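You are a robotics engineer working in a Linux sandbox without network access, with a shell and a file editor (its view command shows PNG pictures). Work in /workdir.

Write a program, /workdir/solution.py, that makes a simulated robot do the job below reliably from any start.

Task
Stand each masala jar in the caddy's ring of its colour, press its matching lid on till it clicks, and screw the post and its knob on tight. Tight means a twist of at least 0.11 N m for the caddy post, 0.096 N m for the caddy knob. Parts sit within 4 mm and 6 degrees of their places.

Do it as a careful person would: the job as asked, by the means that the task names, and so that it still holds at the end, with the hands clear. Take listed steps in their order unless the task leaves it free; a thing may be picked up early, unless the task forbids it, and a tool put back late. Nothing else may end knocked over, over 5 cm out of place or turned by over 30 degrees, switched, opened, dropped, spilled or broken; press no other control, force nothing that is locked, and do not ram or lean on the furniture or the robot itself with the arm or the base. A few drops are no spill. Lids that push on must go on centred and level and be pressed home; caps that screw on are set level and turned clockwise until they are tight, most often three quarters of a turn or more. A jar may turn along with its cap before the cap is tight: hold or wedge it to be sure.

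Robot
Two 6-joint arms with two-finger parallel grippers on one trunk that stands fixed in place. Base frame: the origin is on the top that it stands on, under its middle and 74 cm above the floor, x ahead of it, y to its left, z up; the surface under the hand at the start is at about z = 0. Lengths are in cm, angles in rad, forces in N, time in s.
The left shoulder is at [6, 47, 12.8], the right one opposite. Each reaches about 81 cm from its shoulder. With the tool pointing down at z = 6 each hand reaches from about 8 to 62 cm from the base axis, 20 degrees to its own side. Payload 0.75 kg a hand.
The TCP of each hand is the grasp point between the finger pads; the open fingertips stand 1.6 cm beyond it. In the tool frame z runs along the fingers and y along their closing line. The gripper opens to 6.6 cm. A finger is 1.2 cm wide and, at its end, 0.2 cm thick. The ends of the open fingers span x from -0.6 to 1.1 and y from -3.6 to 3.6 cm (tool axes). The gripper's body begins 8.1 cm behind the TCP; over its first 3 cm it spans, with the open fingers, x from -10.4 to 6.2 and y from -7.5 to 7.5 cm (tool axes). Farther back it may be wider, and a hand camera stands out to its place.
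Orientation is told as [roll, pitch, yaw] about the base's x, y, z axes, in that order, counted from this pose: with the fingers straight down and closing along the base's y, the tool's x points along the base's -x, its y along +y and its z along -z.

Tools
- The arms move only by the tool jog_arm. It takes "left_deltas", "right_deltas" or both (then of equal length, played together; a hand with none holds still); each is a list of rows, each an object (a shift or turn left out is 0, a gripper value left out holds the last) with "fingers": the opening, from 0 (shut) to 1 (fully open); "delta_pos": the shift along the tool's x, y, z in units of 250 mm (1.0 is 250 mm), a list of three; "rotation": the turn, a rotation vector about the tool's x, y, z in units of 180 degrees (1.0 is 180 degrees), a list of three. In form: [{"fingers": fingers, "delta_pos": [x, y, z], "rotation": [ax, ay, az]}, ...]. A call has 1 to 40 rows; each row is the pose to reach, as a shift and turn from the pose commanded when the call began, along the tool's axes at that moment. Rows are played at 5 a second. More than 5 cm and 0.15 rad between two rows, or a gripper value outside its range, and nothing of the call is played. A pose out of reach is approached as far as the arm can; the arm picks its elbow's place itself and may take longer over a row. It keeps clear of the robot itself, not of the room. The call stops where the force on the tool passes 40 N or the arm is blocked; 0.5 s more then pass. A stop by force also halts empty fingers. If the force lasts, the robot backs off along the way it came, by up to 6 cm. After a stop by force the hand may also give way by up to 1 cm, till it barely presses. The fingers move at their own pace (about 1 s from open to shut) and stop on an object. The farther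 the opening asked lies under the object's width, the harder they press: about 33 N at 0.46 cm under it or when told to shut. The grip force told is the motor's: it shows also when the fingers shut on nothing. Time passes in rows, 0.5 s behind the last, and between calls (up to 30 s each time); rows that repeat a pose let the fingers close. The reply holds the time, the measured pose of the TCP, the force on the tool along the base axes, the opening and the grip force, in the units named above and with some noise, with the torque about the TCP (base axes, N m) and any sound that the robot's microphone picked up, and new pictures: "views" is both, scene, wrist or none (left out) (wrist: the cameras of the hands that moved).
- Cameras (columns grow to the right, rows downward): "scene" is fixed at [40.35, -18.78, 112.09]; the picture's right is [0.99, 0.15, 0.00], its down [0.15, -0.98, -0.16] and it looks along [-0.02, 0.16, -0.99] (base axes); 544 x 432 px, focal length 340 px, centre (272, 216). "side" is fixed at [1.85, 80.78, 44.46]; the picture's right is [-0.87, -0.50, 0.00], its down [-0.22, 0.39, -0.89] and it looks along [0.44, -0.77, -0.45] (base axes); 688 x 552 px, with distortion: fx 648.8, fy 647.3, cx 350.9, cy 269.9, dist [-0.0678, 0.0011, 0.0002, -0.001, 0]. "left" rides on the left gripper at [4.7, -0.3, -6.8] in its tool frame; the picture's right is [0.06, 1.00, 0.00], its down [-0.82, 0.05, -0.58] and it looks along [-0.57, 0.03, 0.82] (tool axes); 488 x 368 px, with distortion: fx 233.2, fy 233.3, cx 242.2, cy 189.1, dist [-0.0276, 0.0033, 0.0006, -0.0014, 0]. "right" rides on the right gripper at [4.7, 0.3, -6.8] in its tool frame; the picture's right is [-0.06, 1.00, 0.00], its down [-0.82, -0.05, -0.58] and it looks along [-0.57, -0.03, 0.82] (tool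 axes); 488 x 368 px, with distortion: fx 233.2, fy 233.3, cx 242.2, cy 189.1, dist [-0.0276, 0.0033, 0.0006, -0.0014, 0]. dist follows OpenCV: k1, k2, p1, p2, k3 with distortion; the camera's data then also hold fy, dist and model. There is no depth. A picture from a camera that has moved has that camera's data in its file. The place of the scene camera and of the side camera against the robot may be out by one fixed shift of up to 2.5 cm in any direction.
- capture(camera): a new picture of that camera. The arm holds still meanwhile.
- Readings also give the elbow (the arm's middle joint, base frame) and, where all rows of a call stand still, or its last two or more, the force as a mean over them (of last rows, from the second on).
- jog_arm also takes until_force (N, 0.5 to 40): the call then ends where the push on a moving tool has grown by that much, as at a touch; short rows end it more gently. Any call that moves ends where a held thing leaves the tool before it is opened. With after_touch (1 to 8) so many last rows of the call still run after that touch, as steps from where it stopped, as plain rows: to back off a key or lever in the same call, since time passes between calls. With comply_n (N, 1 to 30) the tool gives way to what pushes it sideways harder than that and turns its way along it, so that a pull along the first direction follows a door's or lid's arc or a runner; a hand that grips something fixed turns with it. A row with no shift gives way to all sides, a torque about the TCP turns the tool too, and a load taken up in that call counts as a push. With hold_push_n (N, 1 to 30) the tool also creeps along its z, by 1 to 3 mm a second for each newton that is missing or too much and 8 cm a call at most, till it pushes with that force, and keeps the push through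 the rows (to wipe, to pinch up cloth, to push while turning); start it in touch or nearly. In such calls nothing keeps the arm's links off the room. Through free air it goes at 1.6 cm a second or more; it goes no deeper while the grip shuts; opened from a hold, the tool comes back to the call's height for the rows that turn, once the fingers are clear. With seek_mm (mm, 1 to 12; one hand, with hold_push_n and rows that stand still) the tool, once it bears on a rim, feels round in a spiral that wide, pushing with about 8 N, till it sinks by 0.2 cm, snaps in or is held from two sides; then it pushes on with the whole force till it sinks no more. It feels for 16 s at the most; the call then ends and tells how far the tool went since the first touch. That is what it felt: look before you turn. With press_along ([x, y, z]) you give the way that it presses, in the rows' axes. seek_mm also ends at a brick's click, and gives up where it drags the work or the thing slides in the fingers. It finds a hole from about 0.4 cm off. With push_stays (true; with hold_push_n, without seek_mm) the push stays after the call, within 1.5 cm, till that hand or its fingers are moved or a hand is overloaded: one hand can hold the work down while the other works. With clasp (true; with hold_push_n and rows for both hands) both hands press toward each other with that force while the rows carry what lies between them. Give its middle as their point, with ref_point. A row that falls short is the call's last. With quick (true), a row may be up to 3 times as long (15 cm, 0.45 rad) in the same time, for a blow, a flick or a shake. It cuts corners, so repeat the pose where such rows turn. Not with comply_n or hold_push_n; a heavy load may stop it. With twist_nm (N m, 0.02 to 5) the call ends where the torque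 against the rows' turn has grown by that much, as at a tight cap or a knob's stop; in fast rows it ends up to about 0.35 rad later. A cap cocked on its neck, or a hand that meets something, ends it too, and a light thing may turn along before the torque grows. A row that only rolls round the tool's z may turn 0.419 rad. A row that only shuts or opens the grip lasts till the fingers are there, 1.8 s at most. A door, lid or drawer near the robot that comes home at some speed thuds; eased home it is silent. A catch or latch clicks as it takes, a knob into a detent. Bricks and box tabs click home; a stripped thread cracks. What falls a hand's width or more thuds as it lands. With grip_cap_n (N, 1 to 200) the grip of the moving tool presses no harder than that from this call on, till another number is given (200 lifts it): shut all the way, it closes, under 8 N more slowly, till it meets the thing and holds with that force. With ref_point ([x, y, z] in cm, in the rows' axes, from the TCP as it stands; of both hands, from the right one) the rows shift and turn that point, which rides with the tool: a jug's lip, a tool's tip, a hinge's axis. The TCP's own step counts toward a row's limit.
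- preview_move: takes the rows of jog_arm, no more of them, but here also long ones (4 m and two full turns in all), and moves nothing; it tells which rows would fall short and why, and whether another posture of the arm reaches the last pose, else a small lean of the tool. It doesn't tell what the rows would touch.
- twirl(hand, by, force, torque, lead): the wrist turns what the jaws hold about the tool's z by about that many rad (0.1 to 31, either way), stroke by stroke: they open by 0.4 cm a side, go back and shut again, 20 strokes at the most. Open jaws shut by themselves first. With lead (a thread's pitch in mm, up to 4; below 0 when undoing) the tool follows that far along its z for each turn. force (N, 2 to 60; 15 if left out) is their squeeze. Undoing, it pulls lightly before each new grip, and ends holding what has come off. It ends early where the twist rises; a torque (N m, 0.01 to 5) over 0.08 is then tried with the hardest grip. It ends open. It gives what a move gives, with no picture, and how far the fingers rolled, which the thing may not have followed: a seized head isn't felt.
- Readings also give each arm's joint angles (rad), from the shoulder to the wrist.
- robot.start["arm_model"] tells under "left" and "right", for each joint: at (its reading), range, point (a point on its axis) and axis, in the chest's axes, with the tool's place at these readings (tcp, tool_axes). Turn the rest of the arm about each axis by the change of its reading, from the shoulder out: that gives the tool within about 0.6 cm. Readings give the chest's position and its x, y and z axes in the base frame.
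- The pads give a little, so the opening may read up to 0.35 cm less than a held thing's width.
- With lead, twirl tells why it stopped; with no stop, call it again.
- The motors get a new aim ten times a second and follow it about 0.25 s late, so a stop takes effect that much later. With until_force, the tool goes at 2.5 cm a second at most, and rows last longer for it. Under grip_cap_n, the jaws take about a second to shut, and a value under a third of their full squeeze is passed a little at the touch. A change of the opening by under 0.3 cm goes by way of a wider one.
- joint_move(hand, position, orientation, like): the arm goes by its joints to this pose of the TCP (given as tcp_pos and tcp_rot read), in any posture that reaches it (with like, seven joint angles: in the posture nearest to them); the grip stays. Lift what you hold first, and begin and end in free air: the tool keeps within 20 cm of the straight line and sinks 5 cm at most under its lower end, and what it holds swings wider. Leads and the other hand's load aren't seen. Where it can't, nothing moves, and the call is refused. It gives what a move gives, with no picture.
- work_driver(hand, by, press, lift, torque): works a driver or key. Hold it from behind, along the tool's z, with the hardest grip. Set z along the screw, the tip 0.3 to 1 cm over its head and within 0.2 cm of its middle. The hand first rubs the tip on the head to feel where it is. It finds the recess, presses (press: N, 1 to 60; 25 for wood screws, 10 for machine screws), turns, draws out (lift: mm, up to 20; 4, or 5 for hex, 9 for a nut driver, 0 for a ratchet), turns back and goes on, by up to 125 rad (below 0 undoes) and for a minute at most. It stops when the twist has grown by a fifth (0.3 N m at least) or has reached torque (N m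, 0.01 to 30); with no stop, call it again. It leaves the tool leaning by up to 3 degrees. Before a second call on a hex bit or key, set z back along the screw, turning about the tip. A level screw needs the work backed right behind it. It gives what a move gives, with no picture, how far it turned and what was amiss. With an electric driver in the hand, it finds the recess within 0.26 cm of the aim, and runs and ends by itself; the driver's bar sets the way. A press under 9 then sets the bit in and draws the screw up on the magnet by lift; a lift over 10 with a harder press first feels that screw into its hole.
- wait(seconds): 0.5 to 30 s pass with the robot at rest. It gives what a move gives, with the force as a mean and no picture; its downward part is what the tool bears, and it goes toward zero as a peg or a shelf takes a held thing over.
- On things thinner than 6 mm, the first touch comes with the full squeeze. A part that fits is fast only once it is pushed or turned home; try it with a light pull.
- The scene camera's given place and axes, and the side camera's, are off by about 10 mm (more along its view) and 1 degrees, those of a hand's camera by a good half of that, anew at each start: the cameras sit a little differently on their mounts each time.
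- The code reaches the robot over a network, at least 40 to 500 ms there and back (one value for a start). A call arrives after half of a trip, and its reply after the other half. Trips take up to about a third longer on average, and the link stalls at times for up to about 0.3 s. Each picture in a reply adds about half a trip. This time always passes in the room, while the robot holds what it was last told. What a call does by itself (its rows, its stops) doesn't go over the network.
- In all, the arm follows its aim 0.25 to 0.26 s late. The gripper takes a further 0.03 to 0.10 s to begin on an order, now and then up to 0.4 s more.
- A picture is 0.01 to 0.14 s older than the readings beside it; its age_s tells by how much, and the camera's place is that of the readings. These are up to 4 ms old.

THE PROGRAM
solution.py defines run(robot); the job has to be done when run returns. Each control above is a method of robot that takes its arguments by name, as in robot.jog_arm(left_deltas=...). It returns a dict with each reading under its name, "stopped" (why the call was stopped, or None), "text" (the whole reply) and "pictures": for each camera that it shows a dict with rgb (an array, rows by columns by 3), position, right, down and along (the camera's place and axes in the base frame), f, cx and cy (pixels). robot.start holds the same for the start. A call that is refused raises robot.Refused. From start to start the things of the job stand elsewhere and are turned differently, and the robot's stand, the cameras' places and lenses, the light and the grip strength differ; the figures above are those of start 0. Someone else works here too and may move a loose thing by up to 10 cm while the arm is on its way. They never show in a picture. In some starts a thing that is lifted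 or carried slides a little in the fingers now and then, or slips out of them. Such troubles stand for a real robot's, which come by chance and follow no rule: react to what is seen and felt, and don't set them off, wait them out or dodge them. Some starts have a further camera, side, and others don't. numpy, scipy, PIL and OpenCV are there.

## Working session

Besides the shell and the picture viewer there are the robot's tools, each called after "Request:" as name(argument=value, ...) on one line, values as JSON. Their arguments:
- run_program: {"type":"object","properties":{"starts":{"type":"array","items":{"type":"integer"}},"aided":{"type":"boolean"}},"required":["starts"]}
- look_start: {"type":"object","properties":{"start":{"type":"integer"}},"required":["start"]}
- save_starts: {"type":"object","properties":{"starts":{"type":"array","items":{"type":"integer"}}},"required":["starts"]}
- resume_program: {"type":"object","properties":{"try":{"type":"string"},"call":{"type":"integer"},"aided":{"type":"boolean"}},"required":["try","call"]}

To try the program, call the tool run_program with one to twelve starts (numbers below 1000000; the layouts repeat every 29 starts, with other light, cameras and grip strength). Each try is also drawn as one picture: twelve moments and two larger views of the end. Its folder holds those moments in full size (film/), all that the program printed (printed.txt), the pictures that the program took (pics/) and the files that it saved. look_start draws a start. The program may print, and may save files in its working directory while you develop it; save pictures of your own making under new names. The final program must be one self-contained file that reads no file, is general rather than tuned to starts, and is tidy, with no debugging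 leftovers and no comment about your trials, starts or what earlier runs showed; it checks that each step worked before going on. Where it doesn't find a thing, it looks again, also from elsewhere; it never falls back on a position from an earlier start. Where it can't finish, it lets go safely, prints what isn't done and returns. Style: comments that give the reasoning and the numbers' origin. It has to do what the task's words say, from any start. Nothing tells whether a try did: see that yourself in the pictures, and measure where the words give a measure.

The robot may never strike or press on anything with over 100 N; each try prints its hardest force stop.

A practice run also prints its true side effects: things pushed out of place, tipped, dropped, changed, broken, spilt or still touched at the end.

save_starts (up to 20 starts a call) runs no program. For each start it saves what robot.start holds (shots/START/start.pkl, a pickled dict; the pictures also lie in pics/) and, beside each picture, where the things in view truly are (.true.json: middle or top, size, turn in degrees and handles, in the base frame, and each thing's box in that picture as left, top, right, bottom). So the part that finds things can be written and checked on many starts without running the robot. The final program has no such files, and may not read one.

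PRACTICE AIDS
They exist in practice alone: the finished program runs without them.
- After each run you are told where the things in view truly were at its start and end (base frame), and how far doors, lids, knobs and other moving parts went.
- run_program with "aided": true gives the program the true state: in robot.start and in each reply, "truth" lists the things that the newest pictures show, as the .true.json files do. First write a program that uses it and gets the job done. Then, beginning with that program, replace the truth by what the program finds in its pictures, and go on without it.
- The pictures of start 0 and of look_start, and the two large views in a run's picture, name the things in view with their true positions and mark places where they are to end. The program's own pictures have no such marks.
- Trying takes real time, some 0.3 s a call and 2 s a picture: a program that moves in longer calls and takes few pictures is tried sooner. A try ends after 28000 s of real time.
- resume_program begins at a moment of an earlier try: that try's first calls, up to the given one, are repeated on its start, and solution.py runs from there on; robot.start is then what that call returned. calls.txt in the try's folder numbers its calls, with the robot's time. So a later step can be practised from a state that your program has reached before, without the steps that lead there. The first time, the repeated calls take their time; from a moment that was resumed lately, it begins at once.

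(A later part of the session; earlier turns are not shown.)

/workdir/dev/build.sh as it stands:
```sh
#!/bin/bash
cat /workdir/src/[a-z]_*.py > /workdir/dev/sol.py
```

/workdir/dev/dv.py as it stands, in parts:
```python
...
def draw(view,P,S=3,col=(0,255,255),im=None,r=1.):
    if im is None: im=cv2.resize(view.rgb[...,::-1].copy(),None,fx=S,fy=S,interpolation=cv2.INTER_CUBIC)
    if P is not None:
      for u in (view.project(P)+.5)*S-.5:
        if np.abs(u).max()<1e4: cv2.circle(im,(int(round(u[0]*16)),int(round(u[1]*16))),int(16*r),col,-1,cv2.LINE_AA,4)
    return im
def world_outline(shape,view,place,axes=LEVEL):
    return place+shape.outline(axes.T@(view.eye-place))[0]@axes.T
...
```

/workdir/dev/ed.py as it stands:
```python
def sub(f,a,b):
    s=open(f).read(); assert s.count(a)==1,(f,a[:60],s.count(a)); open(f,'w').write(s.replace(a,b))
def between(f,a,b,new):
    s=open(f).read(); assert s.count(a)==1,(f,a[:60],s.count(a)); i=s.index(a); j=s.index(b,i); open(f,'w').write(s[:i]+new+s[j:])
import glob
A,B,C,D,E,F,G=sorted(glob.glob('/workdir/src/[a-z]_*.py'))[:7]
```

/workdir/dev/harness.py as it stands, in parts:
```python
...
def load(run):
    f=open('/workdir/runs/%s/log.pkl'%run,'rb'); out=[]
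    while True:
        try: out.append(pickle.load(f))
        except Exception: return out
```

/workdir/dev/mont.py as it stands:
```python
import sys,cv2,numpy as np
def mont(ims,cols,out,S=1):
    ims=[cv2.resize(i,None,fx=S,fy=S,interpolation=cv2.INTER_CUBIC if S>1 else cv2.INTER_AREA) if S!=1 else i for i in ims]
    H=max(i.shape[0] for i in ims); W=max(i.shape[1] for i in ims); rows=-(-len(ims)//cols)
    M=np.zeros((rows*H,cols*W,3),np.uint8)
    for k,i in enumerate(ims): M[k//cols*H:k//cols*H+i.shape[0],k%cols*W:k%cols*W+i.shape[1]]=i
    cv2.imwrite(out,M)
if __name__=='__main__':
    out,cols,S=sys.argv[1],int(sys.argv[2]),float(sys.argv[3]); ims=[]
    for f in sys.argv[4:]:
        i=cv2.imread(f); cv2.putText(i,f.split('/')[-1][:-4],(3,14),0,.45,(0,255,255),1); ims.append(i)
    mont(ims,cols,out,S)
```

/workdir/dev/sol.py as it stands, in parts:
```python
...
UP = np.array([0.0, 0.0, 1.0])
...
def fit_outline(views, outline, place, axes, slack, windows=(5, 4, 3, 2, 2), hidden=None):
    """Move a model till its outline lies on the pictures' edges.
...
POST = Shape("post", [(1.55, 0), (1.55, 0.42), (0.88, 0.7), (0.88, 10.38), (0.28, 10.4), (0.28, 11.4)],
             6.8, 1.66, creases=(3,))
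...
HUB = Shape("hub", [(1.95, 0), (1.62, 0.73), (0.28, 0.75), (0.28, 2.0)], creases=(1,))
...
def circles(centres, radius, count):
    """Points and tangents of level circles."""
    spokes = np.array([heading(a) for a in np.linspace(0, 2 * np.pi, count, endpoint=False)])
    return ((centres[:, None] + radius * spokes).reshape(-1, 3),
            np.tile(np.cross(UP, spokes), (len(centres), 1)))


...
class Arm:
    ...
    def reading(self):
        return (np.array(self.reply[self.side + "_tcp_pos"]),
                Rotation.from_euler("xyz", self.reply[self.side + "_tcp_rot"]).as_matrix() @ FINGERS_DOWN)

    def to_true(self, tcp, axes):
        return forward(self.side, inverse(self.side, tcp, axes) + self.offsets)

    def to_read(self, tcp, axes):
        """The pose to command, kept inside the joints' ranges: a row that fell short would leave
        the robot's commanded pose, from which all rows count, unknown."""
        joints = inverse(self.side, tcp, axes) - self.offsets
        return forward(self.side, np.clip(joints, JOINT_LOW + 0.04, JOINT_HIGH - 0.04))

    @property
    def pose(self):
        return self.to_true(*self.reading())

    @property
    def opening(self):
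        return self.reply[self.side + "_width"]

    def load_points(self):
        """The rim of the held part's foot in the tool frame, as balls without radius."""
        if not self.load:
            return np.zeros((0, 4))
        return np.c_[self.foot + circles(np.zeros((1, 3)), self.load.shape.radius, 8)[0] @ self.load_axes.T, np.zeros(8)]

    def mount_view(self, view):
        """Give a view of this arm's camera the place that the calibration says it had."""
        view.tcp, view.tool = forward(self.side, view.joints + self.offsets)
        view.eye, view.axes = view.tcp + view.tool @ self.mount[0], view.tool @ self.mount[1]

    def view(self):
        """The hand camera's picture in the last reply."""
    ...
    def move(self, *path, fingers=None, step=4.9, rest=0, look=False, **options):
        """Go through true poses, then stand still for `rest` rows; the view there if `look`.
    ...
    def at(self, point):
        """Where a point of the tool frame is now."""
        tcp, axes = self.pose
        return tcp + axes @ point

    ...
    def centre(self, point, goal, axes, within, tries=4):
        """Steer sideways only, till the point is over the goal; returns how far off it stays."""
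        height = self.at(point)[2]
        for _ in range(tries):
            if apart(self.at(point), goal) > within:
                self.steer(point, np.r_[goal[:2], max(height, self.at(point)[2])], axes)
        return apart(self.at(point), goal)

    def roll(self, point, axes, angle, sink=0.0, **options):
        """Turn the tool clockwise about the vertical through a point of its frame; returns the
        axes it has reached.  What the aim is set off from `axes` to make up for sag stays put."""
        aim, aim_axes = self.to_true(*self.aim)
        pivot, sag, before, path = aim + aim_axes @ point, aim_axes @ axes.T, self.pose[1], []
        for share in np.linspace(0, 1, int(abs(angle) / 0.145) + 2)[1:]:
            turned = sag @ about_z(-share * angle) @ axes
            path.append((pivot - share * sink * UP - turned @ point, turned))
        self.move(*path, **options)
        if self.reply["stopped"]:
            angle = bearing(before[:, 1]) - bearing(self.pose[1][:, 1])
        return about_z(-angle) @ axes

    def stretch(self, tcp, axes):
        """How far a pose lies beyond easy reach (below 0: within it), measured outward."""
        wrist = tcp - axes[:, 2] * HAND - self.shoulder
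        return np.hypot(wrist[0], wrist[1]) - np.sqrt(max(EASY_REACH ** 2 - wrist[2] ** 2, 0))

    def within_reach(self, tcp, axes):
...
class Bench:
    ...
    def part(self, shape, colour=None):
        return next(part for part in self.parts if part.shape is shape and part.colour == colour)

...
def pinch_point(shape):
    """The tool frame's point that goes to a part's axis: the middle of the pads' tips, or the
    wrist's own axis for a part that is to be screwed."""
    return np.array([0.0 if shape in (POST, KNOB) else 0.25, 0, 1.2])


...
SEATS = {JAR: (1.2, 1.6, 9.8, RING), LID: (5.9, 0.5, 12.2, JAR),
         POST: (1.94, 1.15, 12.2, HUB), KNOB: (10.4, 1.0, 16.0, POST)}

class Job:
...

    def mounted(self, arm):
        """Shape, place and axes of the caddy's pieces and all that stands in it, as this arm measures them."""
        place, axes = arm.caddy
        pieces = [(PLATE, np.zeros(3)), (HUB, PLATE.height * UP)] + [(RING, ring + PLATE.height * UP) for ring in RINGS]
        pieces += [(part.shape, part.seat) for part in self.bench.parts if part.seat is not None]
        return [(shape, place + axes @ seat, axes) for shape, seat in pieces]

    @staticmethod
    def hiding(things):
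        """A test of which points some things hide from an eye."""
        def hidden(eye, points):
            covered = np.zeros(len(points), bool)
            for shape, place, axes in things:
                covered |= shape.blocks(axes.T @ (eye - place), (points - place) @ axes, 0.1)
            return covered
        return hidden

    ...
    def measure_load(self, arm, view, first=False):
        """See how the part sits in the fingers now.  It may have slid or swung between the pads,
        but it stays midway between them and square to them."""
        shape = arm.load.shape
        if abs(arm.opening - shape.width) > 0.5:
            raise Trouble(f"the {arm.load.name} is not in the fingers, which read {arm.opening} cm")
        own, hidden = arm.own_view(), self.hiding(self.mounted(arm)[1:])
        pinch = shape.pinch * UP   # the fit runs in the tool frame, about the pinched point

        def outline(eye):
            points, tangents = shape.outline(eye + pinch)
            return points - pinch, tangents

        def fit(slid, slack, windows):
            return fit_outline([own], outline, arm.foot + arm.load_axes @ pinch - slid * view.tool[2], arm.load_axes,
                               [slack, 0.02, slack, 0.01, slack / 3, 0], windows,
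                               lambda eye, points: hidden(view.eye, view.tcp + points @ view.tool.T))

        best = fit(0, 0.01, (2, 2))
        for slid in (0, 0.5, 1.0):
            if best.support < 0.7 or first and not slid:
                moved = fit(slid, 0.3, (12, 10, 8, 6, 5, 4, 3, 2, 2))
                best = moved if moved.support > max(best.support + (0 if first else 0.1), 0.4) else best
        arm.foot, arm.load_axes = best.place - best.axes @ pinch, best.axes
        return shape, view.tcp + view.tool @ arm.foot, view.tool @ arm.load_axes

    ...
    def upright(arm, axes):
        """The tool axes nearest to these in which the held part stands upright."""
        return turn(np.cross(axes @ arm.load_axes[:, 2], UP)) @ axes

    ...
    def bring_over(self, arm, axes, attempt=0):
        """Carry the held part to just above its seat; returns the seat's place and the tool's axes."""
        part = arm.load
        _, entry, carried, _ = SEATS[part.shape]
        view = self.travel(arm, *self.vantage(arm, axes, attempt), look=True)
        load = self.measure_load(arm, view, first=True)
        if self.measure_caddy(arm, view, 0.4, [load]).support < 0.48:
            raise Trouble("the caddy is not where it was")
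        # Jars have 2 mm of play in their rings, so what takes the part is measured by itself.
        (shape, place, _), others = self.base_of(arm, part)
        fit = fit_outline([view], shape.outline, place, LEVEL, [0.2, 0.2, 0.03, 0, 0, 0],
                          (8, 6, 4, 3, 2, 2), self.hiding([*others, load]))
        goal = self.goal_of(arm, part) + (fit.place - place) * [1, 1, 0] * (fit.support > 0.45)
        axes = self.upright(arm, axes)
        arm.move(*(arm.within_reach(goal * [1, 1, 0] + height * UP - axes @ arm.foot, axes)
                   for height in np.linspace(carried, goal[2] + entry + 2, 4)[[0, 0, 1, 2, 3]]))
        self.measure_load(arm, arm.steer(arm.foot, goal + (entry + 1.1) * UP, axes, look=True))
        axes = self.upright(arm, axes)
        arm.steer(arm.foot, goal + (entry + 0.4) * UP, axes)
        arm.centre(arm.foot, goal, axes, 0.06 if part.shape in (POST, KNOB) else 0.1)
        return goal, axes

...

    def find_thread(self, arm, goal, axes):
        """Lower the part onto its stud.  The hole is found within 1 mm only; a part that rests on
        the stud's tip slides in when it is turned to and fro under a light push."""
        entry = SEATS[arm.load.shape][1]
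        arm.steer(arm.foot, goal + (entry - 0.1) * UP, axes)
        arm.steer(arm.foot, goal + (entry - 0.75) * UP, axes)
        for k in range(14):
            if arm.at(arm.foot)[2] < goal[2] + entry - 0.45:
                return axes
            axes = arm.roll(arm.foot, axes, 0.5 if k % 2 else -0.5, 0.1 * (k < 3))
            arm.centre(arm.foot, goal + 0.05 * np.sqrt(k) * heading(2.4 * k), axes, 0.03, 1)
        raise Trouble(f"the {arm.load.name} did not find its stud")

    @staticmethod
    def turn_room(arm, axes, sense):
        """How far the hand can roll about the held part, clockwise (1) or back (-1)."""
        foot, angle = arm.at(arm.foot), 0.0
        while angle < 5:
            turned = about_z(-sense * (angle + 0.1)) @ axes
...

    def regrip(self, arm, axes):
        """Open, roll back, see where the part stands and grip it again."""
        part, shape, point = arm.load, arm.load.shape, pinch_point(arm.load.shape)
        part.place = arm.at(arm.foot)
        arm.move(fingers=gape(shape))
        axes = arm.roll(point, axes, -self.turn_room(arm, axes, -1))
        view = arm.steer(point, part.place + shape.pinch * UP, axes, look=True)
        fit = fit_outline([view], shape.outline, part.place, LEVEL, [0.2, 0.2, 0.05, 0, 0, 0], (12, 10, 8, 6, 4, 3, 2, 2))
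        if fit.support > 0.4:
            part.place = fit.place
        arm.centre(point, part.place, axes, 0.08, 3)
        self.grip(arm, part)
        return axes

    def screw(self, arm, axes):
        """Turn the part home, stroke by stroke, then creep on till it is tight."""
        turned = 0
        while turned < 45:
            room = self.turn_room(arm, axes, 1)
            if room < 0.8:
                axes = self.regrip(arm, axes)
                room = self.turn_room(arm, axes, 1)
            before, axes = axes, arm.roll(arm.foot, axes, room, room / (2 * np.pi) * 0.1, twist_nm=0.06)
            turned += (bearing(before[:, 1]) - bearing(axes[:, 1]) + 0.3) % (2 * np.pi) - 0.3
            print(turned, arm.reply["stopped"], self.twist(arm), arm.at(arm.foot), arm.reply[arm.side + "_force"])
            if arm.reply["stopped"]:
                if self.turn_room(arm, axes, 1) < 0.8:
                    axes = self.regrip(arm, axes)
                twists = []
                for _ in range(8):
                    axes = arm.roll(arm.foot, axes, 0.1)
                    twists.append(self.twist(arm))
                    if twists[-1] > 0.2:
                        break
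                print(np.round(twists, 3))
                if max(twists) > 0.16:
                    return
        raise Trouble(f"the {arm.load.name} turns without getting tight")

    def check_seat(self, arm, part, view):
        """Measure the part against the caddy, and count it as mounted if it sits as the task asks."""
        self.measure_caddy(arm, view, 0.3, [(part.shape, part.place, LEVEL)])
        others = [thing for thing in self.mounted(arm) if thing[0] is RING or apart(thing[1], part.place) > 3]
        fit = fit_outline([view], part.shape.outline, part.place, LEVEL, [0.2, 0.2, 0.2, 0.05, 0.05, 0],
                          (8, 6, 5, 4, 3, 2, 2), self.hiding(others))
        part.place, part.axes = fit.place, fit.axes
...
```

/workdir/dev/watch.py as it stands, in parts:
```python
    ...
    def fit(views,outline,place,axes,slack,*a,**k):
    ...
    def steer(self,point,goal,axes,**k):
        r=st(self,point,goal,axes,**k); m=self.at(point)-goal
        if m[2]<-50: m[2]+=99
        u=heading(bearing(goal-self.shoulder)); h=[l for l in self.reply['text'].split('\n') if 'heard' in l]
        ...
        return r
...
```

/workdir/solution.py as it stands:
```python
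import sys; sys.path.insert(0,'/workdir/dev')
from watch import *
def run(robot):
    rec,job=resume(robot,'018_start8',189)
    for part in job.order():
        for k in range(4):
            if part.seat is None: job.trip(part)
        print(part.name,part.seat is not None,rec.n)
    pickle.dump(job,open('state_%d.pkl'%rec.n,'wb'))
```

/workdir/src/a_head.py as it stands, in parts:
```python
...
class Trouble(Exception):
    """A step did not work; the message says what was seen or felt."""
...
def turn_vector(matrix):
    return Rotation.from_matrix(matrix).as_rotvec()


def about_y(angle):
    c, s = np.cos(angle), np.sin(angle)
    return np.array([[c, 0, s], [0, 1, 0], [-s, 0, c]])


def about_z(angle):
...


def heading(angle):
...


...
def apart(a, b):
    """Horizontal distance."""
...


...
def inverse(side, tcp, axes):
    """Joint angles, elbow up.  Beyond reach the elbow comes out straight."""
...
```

```bash
cd /workdir; sed -n '/trip post/,$p' runs/021_start8/detail.txt | cut -c1-150; awk '$1>=323' runs/021_start8/replies.txt | cut -c1-210; python3 dev/mont.py tmp/a.png 2 0.9 runs/021_start8/ov/321.jpg runs/021_start8/ov/325.jpg runs/021_start8/ov/327.jpg runs/021_start8/ov/343.jpg
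```

```text
[318 t=579.6] trip post
[318 t=579.6] plan post
  plan left lean 0.00 yaws -0.14 -0.96 from [48.467 41.163  0.2  ] wait None
[318 t=579.6] pick left post 
  [319] fit spot: d [0.038 0.131 0.088] turn [ 0. -0. -0.] sup 0.70 n 96 sd [0.201 0.058 0.735]
  [321] steer r -0.03 t -0.01 z 0.32 ang 0.009 F [1.3, 0.0, 2.2]
  [321] fit pick: d [ 0.012 -0.     0.027] turn [ 0. -0. -0.] sup 0.58 n 79 sd [0.174 0.056 0.399]
  [322] steer r 0.08 t -0.00 z -0.02 ang 0.008 F [-0.4, 0.4, 1.6]
  [323] steer r 0.01 t 0.01 z 0.08 ang 0.009 F [0.9, -0.6, 2.5]
  width 1.69 grip 33.1
[324 t=590.8] bring_over left 
  [325] fit fit: d [0.007 0.032 0.003] turn [-0.294  0.097 -0.   ] sup 0.23 n 20 sd [0.088 0.074 0.093]
  [325] fit fit: d [0.278 0.031 0.056] turn [-0.595  0.857  0.   ] sup 0.44 n 39 sd [0.288 0.058 0.408]
  [325] fit fit: d [ 0.214  0.038 -0.309] turn [-0.588  1.314  0.   ] sup 0.44 n 39 sd [0.385 0.058 0.635]
  [325] fit fit: d [0.296 0.022 0.21 ] turn [-1.467 -1.203  0.   ] sup 0.44 n 41 sd [0.415 0.051 0.556]
  [325] fit measure_caddy: d [ 0.002 -0.029  0.141] turn [0.    0.    0.157] sup 0.65 n 432 sd [0.035 0.037 0.102]
  [325] fit bring_over: d [-0.011  0.028 -0.016] turn [ 0. -0.  0.] sup 0.70 n 67 sd [0.09  0.116 0.29 ]
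  [327] steer r 0.41 t 0.09 z 1.13 ang 0.035 F [2.0, -4.7, 19.1]
  [327] fit fit: d [ 0.005 -0.002  0.   ] turn [ 0.057  0.115 -0.   ] sup 0.25 n 22 sd [0.091 0.056 0.087]
  [327] fit fit: d [-0.116 -0.015  0.339] turn [ 0.548  5.876 -0.   ] sup 0.43 n 40 sd [0.293 0.058 0.345]
  [327] fit fit: d [ 0.03  -0.01   0.218] turn [ 0.78   4.653 -0.   ] sup 0.47 n 45 sd [0.246 0.044 0.35 ]
  [327] fit fit: d [ 0.165 -0.014  0.885] turn [ 0.967  5.962 -0.   ] sup 0.71 n 73 sd [0.227 0.046 0.465]
  [328] steer r -0.04 t -0.02 z -0.19 ang 0.024 F [2.1, -4.0, 17.7]
[328 t=599.8] find_thread left  
  [329] steer r 0.15 t -0.01 z 0.19 ang 0.005 F [3.5, -3.7, 18.7]
  [330] steer r 0.04 t -0.06 z 0.14 ang 0.005 F [2.1, -2.3, 19.5]
[330 t=601.5] screw left 
  [343] steer r 0.16 t -0.06 z 0.21 ang 0.017 F [0.3, -1.7, 1.6]
  [343] fit regrip: d [ 0.08 -0.31  0.06] turn [-0.  0. -0.] sup 0.16 n 22 sd [0.052 0.176 0.167]
  [344] steer r -0.10 t -0.05 z -0.27 ang 0.004 F [-5.2, 7.7, -1.5]
  [345] steer r -0.02 t 0.01 z -0.23 ang 0.002 F [-5.4, 7.1, -2.0]
  TROUBLE in screw the fingers shut to 0.02 cm, which is not the post's width
  TROUBLE in trip the fingers shut to 0.02 cm, which is not the post's width
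323 t=589.5 pick jog_arm {'left_deltas': 1} | [48.77, 41.78, 8.36] [0.026, -0.003, -0.105] F[0.9, -0.6, 2.5] T[0.07, 0.1, 0.01] w3.47 g0.0 | 
324 t=590.8 pick jog_arm {'left_deltas': 1} | [48.75, 41.76, 8.21] [0.026, 0.0, -0.105] F[-2.0, 1.1, 2.5] T[0.07, 0.01, -0.01] w1.69 g33.1 | 
325 t=595.0 bring_over jog_arm {'left_deltas': 16, 'views': 'wrist'} | [39.52, 5.23, 20.13] [0.033, 0.009, -0.909] F[-5.1, 5.5, -2.8] T[0.03, 0.03, 0.03] w1.66 g32.7 | 
326 t=597.2 bring_over jog_arm {'left_deltas': 5} | [37.45, 2.83, 14.29] [0.023, -0.033, -0.92] F[4.9, -6.5, 14.0] T[0.1, 0.09, 0.0] w1.66 g32.8 | 
327 t=598.6 bring_over jog_arm {'left_deltas': 4, 'views': 'wrist'} | [37.45, 3.15, 13.37] [0.021, -0.049, -0.92] F[2.0, -4.7, 19.1] T[0.05, 0.05, 0.03] w1.67 g33.4 | 
328 t=599.8 bring_over jog_arm {'left_deltas': 1} | [37.4, 3.25, 13.26] [0.019, -0.098, -0.927] F[2.1, -4.0, 17.7] T[0.0, 0.17, 0.01] w1.64 g33.4 | 
329 t=600.6 find_thread jog_arm {'left_deltas': 1} | [37.3, 3.23, 13.15] [0.028, -0.122, -0.93] F[3.5, -3.7, 18.7] T[0.02, 0.17, 0.03] w1.65 g32.8 | 
330 t=601.5 find_thread jog_arm {'left_deltas': 1} | [37.17, 3.29, 12.45] [0.03, -0.124, -0.928] F[2.1, -2.3, 19.5] T[0.03, 0.16, 0.03] w1.66 g32.8 | 
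331 t=603.1 screw jog_arm {'left_deltas': 17, 'twist_nm': 0.06} | [37.11, 3.39, 12.26] [0.026, -0.11, -1.25] F[-0.1, 0.5, -0.7] T[0.14, 0.11, -0.07] w1.65 g33.3 | stopped in row 3 (left hand): the torque grew b
332 t=604.0 screw jog_arm {'left_deltas': 1} | [36.99, 3.26, 12.27] [0.028, -0.113, -1.353] F[-1.3, 1.3, -1.2] T[-0.09, -0.14, 0.02] w1.65 g32.8 | 
333 t=604.9 screw jog_arm {'left_deltas': 1} | [36.9, 3.3, 12.43] [0.029, -0.108, -1.455] F[-2.8, 4.4, -2.1] T[-0.01, -0.06, 0.01] w1.65 g33.1 | 
334 t=605.8 screw jog_arm {'left_deltas': 1} | [36.96, 3.36, 12.56] [0.033, -0.107, -1.552] F[-4.3, 5.2, -1.7] T[-0.08, -0.11, 0.01] w1.65 g33.0 | 
335 t=606.6 screw jog_arm {'left_deltas': 1} | [36.96, 3.37, 12.59] [0.028, -0.103, -1.651] F[-3.3, 4.0, -1.7] T[0.01, -0.02, 0.01] w1.65 g33.2 | 
336 t=607.5 screw jog_arm {'left_deltas': 1} | [36.89, 3.28, 12.55] [0.023, -0.102, -1.749] F[-4.2, 6.2, -2.9] T[-0.09, -0.04, -0.01] w1.65 g33.4 | 
337 t=608.4 screw jog_arm {'left_deltas': 1} | [36.86, 3.29, 12.55] [0.026, -0.096, -1.849] F[-6.0, 5.9, -2.4] T[-0.1, -0.1, 0.0] w1.65 g32.9 | 
338 t=609.2 screw jog_arm {'left_deltas': 1} | [36.88, 3.29, 12.56] [0.022, -0.1, -1.947] F[0.3, 1.2, 0.6] T[0.12, 0.04, -0.01] w1.65 g33.3 | 
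339 t=610.3 screw jog_arm {'left_deltas': 1} | [36.79, 3.27, 12.63] [0.017, -0.094, -2.053] F[-4.0, 6.6, -1.9] T[-0.07, -0.08, 0.0] w1.65 g32.7 | 
340 t=612.7 screw jog_arm {'left_deltas': 9, 'twist_nm': 0.06} | [37.06, 3.44, 12.56] [-0.023, -0.094, 2.95] F[-5.7, 8.5, -3.6] T[-0.09, -0.01, 0.01] w1.65 g33.0 | 
341 t=614.7 screw jog_arm {'left_deltas': 1} | [37.07, 3.41, 12.56] [-0.021, -0.094, 2.948] F[1.4, -2.0, 0.3] T[0.11, 0.02, -0.01] w3.46 g0.0 | 
342 t=622.1 screw jog_arm {'left_deltas': 34} | [36.73, 3.24, 12.82] [-0.036, -0.138, 1.557] F[-5.4, 7.0, -1.7] T[-0.08, -0.08, -0.03] w3.46 g0.0 | 
343 t=623.6 screw jog_arm {'left_deltas': 4, 'views': 'wrist'} | [37.29, 2.99, 10.96] [-0.038, -0.133, 1.558] F[0.3, -1.7, 1.6] T[0.12, 0.03, 0.02] w3.46 g0.0 | 
344 t=624.6 screw jog_arm {'left_deltas': 1} | [37.16, 3.19, 10.69] [-0.03, -0.147, 1.558] F[-5.2, 7.7, -1.5] T[-0.08, -0.11, 0.01] w3.46 g0.1 | 
345 t=625.4 screw jog_arm {'left_deltas': 1} | [37.26, 3.16, 10.73] [-0.029, -0.148, 1.561] F[-5.4, 7.1, -2.0] T[-0.09, -0.09, -0.04] w3.46 g0.0 | 
346 t=626.7 screw jog_arm {'left_deltas': 1} | [37.29, 3.17, 10.72] [-0.029, -0.148, 1.561] F[-2.8, 2.4, 0.3] T[0.02, 0.11, 0.02] w0.02 g23.9 | 
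```

View /workdir/tmp/a.png

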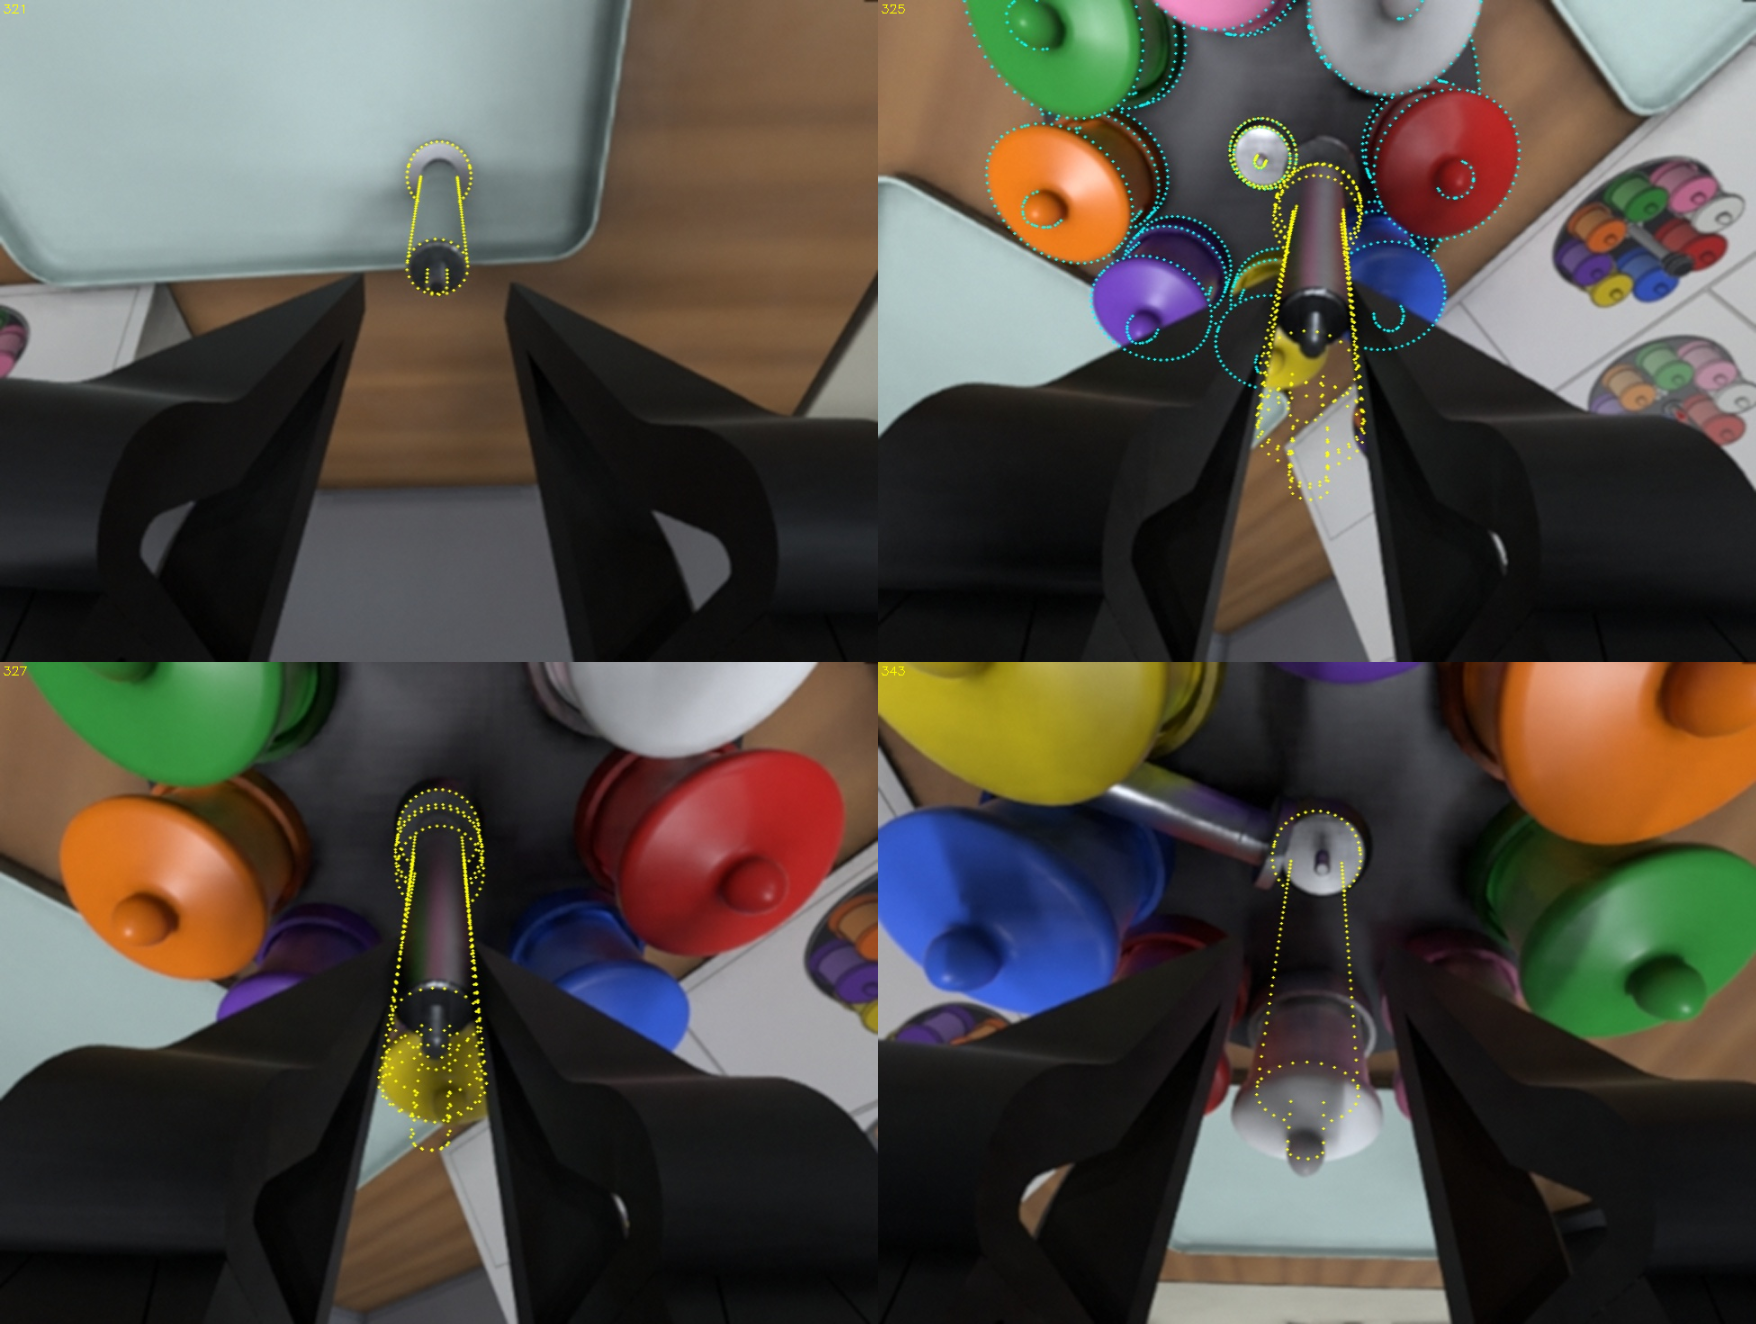

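```bash
cd /workdir; PYTHONPATH=dev python3 - <<'EOF'
from ed import *
between(G,'        def fit(slid, slack, windows):','        arm.foot, arm.load_axes = best.place','''        def fit(slid, swung, slack, windows):
            return fit_outline([own], outline, arm.foot + arm.load_axes @ pinch - slid * view.tool[2],
                               about_y(swung) @ arm.load_axes, [slack, 0.02, slack, 0.01, slack / 3, 0], windows,
                               lambda eye, points: hidden(view.eye, view.tcp + points @ view.tool.T))

        best = fit(0, 0, 0.01, (2, 2))
        needed = best.support + (0 if first else 0.1)   # a pose that was measured is not given up lightly
        slides = sorted(np.arange(-1, shape.height - shape.pinch + 0.3, 0.5), key=abs)
        for swung, slid in itertools.product((0, -0.15, 0.15), slides):
            if best.support < 0.75 or first and swung == slid == 0:
                moved = fit(slid, swung, 0.3, (12, 10, 8, 6, 5, 4, 3, 2, 2))
                if moved.support > max(needed, best.support):
                    best = moved
        if best.support < 0.4:
            raise Trouble(f"the {arm.load.name} does not show in the fingers as it should")
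''')
sub(D,'''        """The rim of the held part's foot in the tool frame, as balls without radius."""
        if not self.load:
            return np.zeros((0, 4))
        return np.c_[self.foot + circles(np.zeros((1, 3)), self.load.shape.radius, 8)[0] @ self.load_axes.T, np.zeros(8)]
''','''        """The rim of the held part's foot in the tool frame, as balls without radius.  A long
        part gets room to slide down."""
        if not self.load:
            return np.zeros((0, 4))
        shape = self.load.shape
        rim = circles(min(shape.pinch + 2.5 - shape.height, 0) * UP[None], shape.radius, 8)[0]
        return np.c_[self.foot + rim @ self.load_axes.T, np.zeros(8)]
''')
sub(D,'''    def load_points(''','''    @property
    def push(self):
        """How hard the hand presses down, within about 3 N of friction."""
        return self.reply[self.side + "_force"][2]

    @property
    def twist(self):
        """How hard the hand turns clockwise, with up to 0.04 N m of its roll joint's friction."""
        return -np.dot(self.reply[self.side + "_ft_torque"], self.reading()[1][:, 2])

    def load_points(''')
between(D,'    def roll(','    def stretch(','''    def roll(self, point, axes, angle, sink=0.0, **options):
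        """Turn the tool clockwise about the vertical through a point of its frame; returns the
        angle that it got.  What the aim is set off from `axes`, to make up for sag, stays put."""
        aim, aim_axes = self.to_true(*self.aim)
        pivot, sag, roll = aim + aim_axes @ point, aim_axes @ axes.T, inverse(self.side, *self.reading())[5]

        def pose(share):
            turned = sag @ about_z(-share * angle) @ axes
            return pivot - share * sink * UP - turned @ point, turned

        self.move(*map(pose, np.linspace(0, 1, int(abs(angle) / 0.145) + 2)[1:]), **options)
        share = 1.0
        if self.reply["stopped"]:   # a stop makes the measured pose the aim, so the sag is made up anew
            share = (inverse(self.side, *self.reading())[5] - roll) / angle
            self.move(pose(share))
        return share * angle

''')
sub(G,'POST: (1.94, 1.15, 12.2, HUB)','POST: (1.94, 1.15, 14.3, HUB)')
sub(G,'''        self.measure_load(arm, arm.steer(arm.foot, goal + (entry + 1.1) * UP, axes, look=True))
        axes = self.upright(arm, axes)
''','''        for _ in range(3):   # once more if the part has slid on the way down
            foot = arm.foot
            self.measure_load(arm, arm.steer(foot, goal + (entry + 1.1) * UP, axes, look=True))
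            axes = self.upright(arm, axes)
            if np.linalg.norm(arm.foot - foot) < 0.3:
                break
''')
between(G,'    def find_thread(','    @staticmethod\n    def turn_room','''    def find_thread(self, arm, goal, axes):
        """Lower the part onto its stud.  The hole is found within 1 mm only; a part that rests on
        the stud's tip slides in when it is turned to and fro under a light push."""
        entry = SEATS[arm.load.shape][1]
        arm.steer(arm.foot, goal + (entry - 0.1) * UP, axes)
        arm.steer(arm.foot, goal + (entry - 0.75) * UP, axes)
        for k in range(14):
            if arm.at(arm.foot)[2] < goal[2] + entry - 0.45:
                # It may just have slid in the fingers, and would fall over when they open.
                _, foot, _ = self.measure_load(arm, arm.move(look=True))
                if foot[2] < goal[2] + entry - 0.45 and apart(foot, goal) < 0.4:
                    return axes
                break
            axes = about_z(-arm.roll(arm.foot, axes, 0.5 if k % 2 else -0.5, 0.1 * (k < 3))) @ axes
            arm.centre(arm.foot, goal + 0.05 * np.sqrt(k) * heading(2.4 * k), axes, 0.03, 1)
        raise Trouble(f"the {arm.load.name} did not find its stud")

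''')
between(G,'    @staticmethod\n    def twist(arm)','    def regrip(','')
sub(G,'axes = arm.roll(point, axes, -self.turn_room(arm, axes, -1))','axes = about_z(-arm.roll(point, axes, -self.turn_room(arm, axes, -1))) @ axes')
between(G,'            room = self.turn_room(arm, axes, 1)\n            if room < 0.8:','        raise Trouble(f"the {arm.load.name} turns without','''            if self.turn_room(arm, axes, 1) < 0.8:
                axes = self.regrip(arm, axes)
            room = self.turn_room(arm, axes, 1)
            angle = arm.roll(arm.foot, axes, room, room / (2 * np.pi) * 0.1, twist_nm=0.1)
            axes, turned = about_z(-angle) @ axes, turned + angle
            print(round(turned, 2), angle < room, round(arm.twist, 3), arm.at(arm.foot), arm.reply[arm.side + "_force"])
            if angle < room or arm.twist > 0.1:
                if self.turn_room(arm, axes, 1) < 0.8:
                    axes = self.regrip(arm, axes)
                twists = []
                for _ in range(8):
                    axes = about_z(-arm.roll(arm.foot, axes, 0.1)) @ axes
                    twists.append(arm.twist)
                    if twists[-1] > 0.19:
                        break
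                print(np.round(twists, 3))
                if max(twists) > 0.16:
                    return
''')
EOF
bash dev/build.sh; cd dev; cat > t13.py <<'EOF'
from watch import *
from dv import *
run='021_start8'
L={e['n']:e for e in load(run)}
job=pickle.load(open('/workdir/runs/%s/state_318.pkl'%run,'rb')); arm=job.arms[0]
arm.reply=L[324]; tcp,ax=arm.pose; part=job.bench.part(POST)
arm.load=part; arm.load_axes=ax.T; arm.foot=pinch_point(POST)-ax.T@UP*POST.pinch; print(arm.foot); ims=[]
fo=sol.fit_outline
def f(*a,**k):
    r=fo(*a,**k); print('%.2f'%r.support,end=' '); return r
sol.fit_outline=f
for n in (325,327):
    arm.reply=L[n]; view=arm.view(); t=time.time(); ld=job.measure_load(arm,view,n==325); print('\nfoot',arm.foot,np.degrees(turn_vector(arm.load_axes@ax)),ld[1],time.time()-t)
    ims.append(draw(view,world_outline(POST,view,ld[1],ld[2]),3)[:800,500:1000])
mont(ims,2,'/workdir/tmp/a.png')
EOF
python3 t13.py; cd ..; sed -i "s/'018_start8',189/'021_start8',318/" solution.py
```

```text
[0.031 0.033 8.   ]
0.26 0.44 0.43 0.45 0.36 0.44 0.42 0.42 0.40 0.43 0.69 0.64 0.66 0.30 0.25 0.47 0.26 0.45 0.43 0.42 0.39 0.42 0.43 0.45 0.34 0.39 0.30 0.36 0.28 0.40 0.52 0.58 0.54 0.63 0.64 0.64 0.65 
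foot [ 0.79   0.214 11.367] [-1.031  3.81   0.   ] [38.788  5.624  8.838] 1.8609390258789062
0.26 0.47 0.69 0.54 0.71 0.55 0.52 0.60 0.49 0.49 0.41 0.36 0.36 0.41 0.49 0.57 0.71 0.57 0.57 0.55 0.48 0.43 0.37 0.35 0.28 0.67 0.73 0.46 0.71 0.50 0.61 0.24 0.26 0.53 0.52 0.39 0.23 
foot [ 1.264 -0.017 10.227] [0.549 7.119 0.201] [36.417  3.261  3.162] 1.8374876976013184
```

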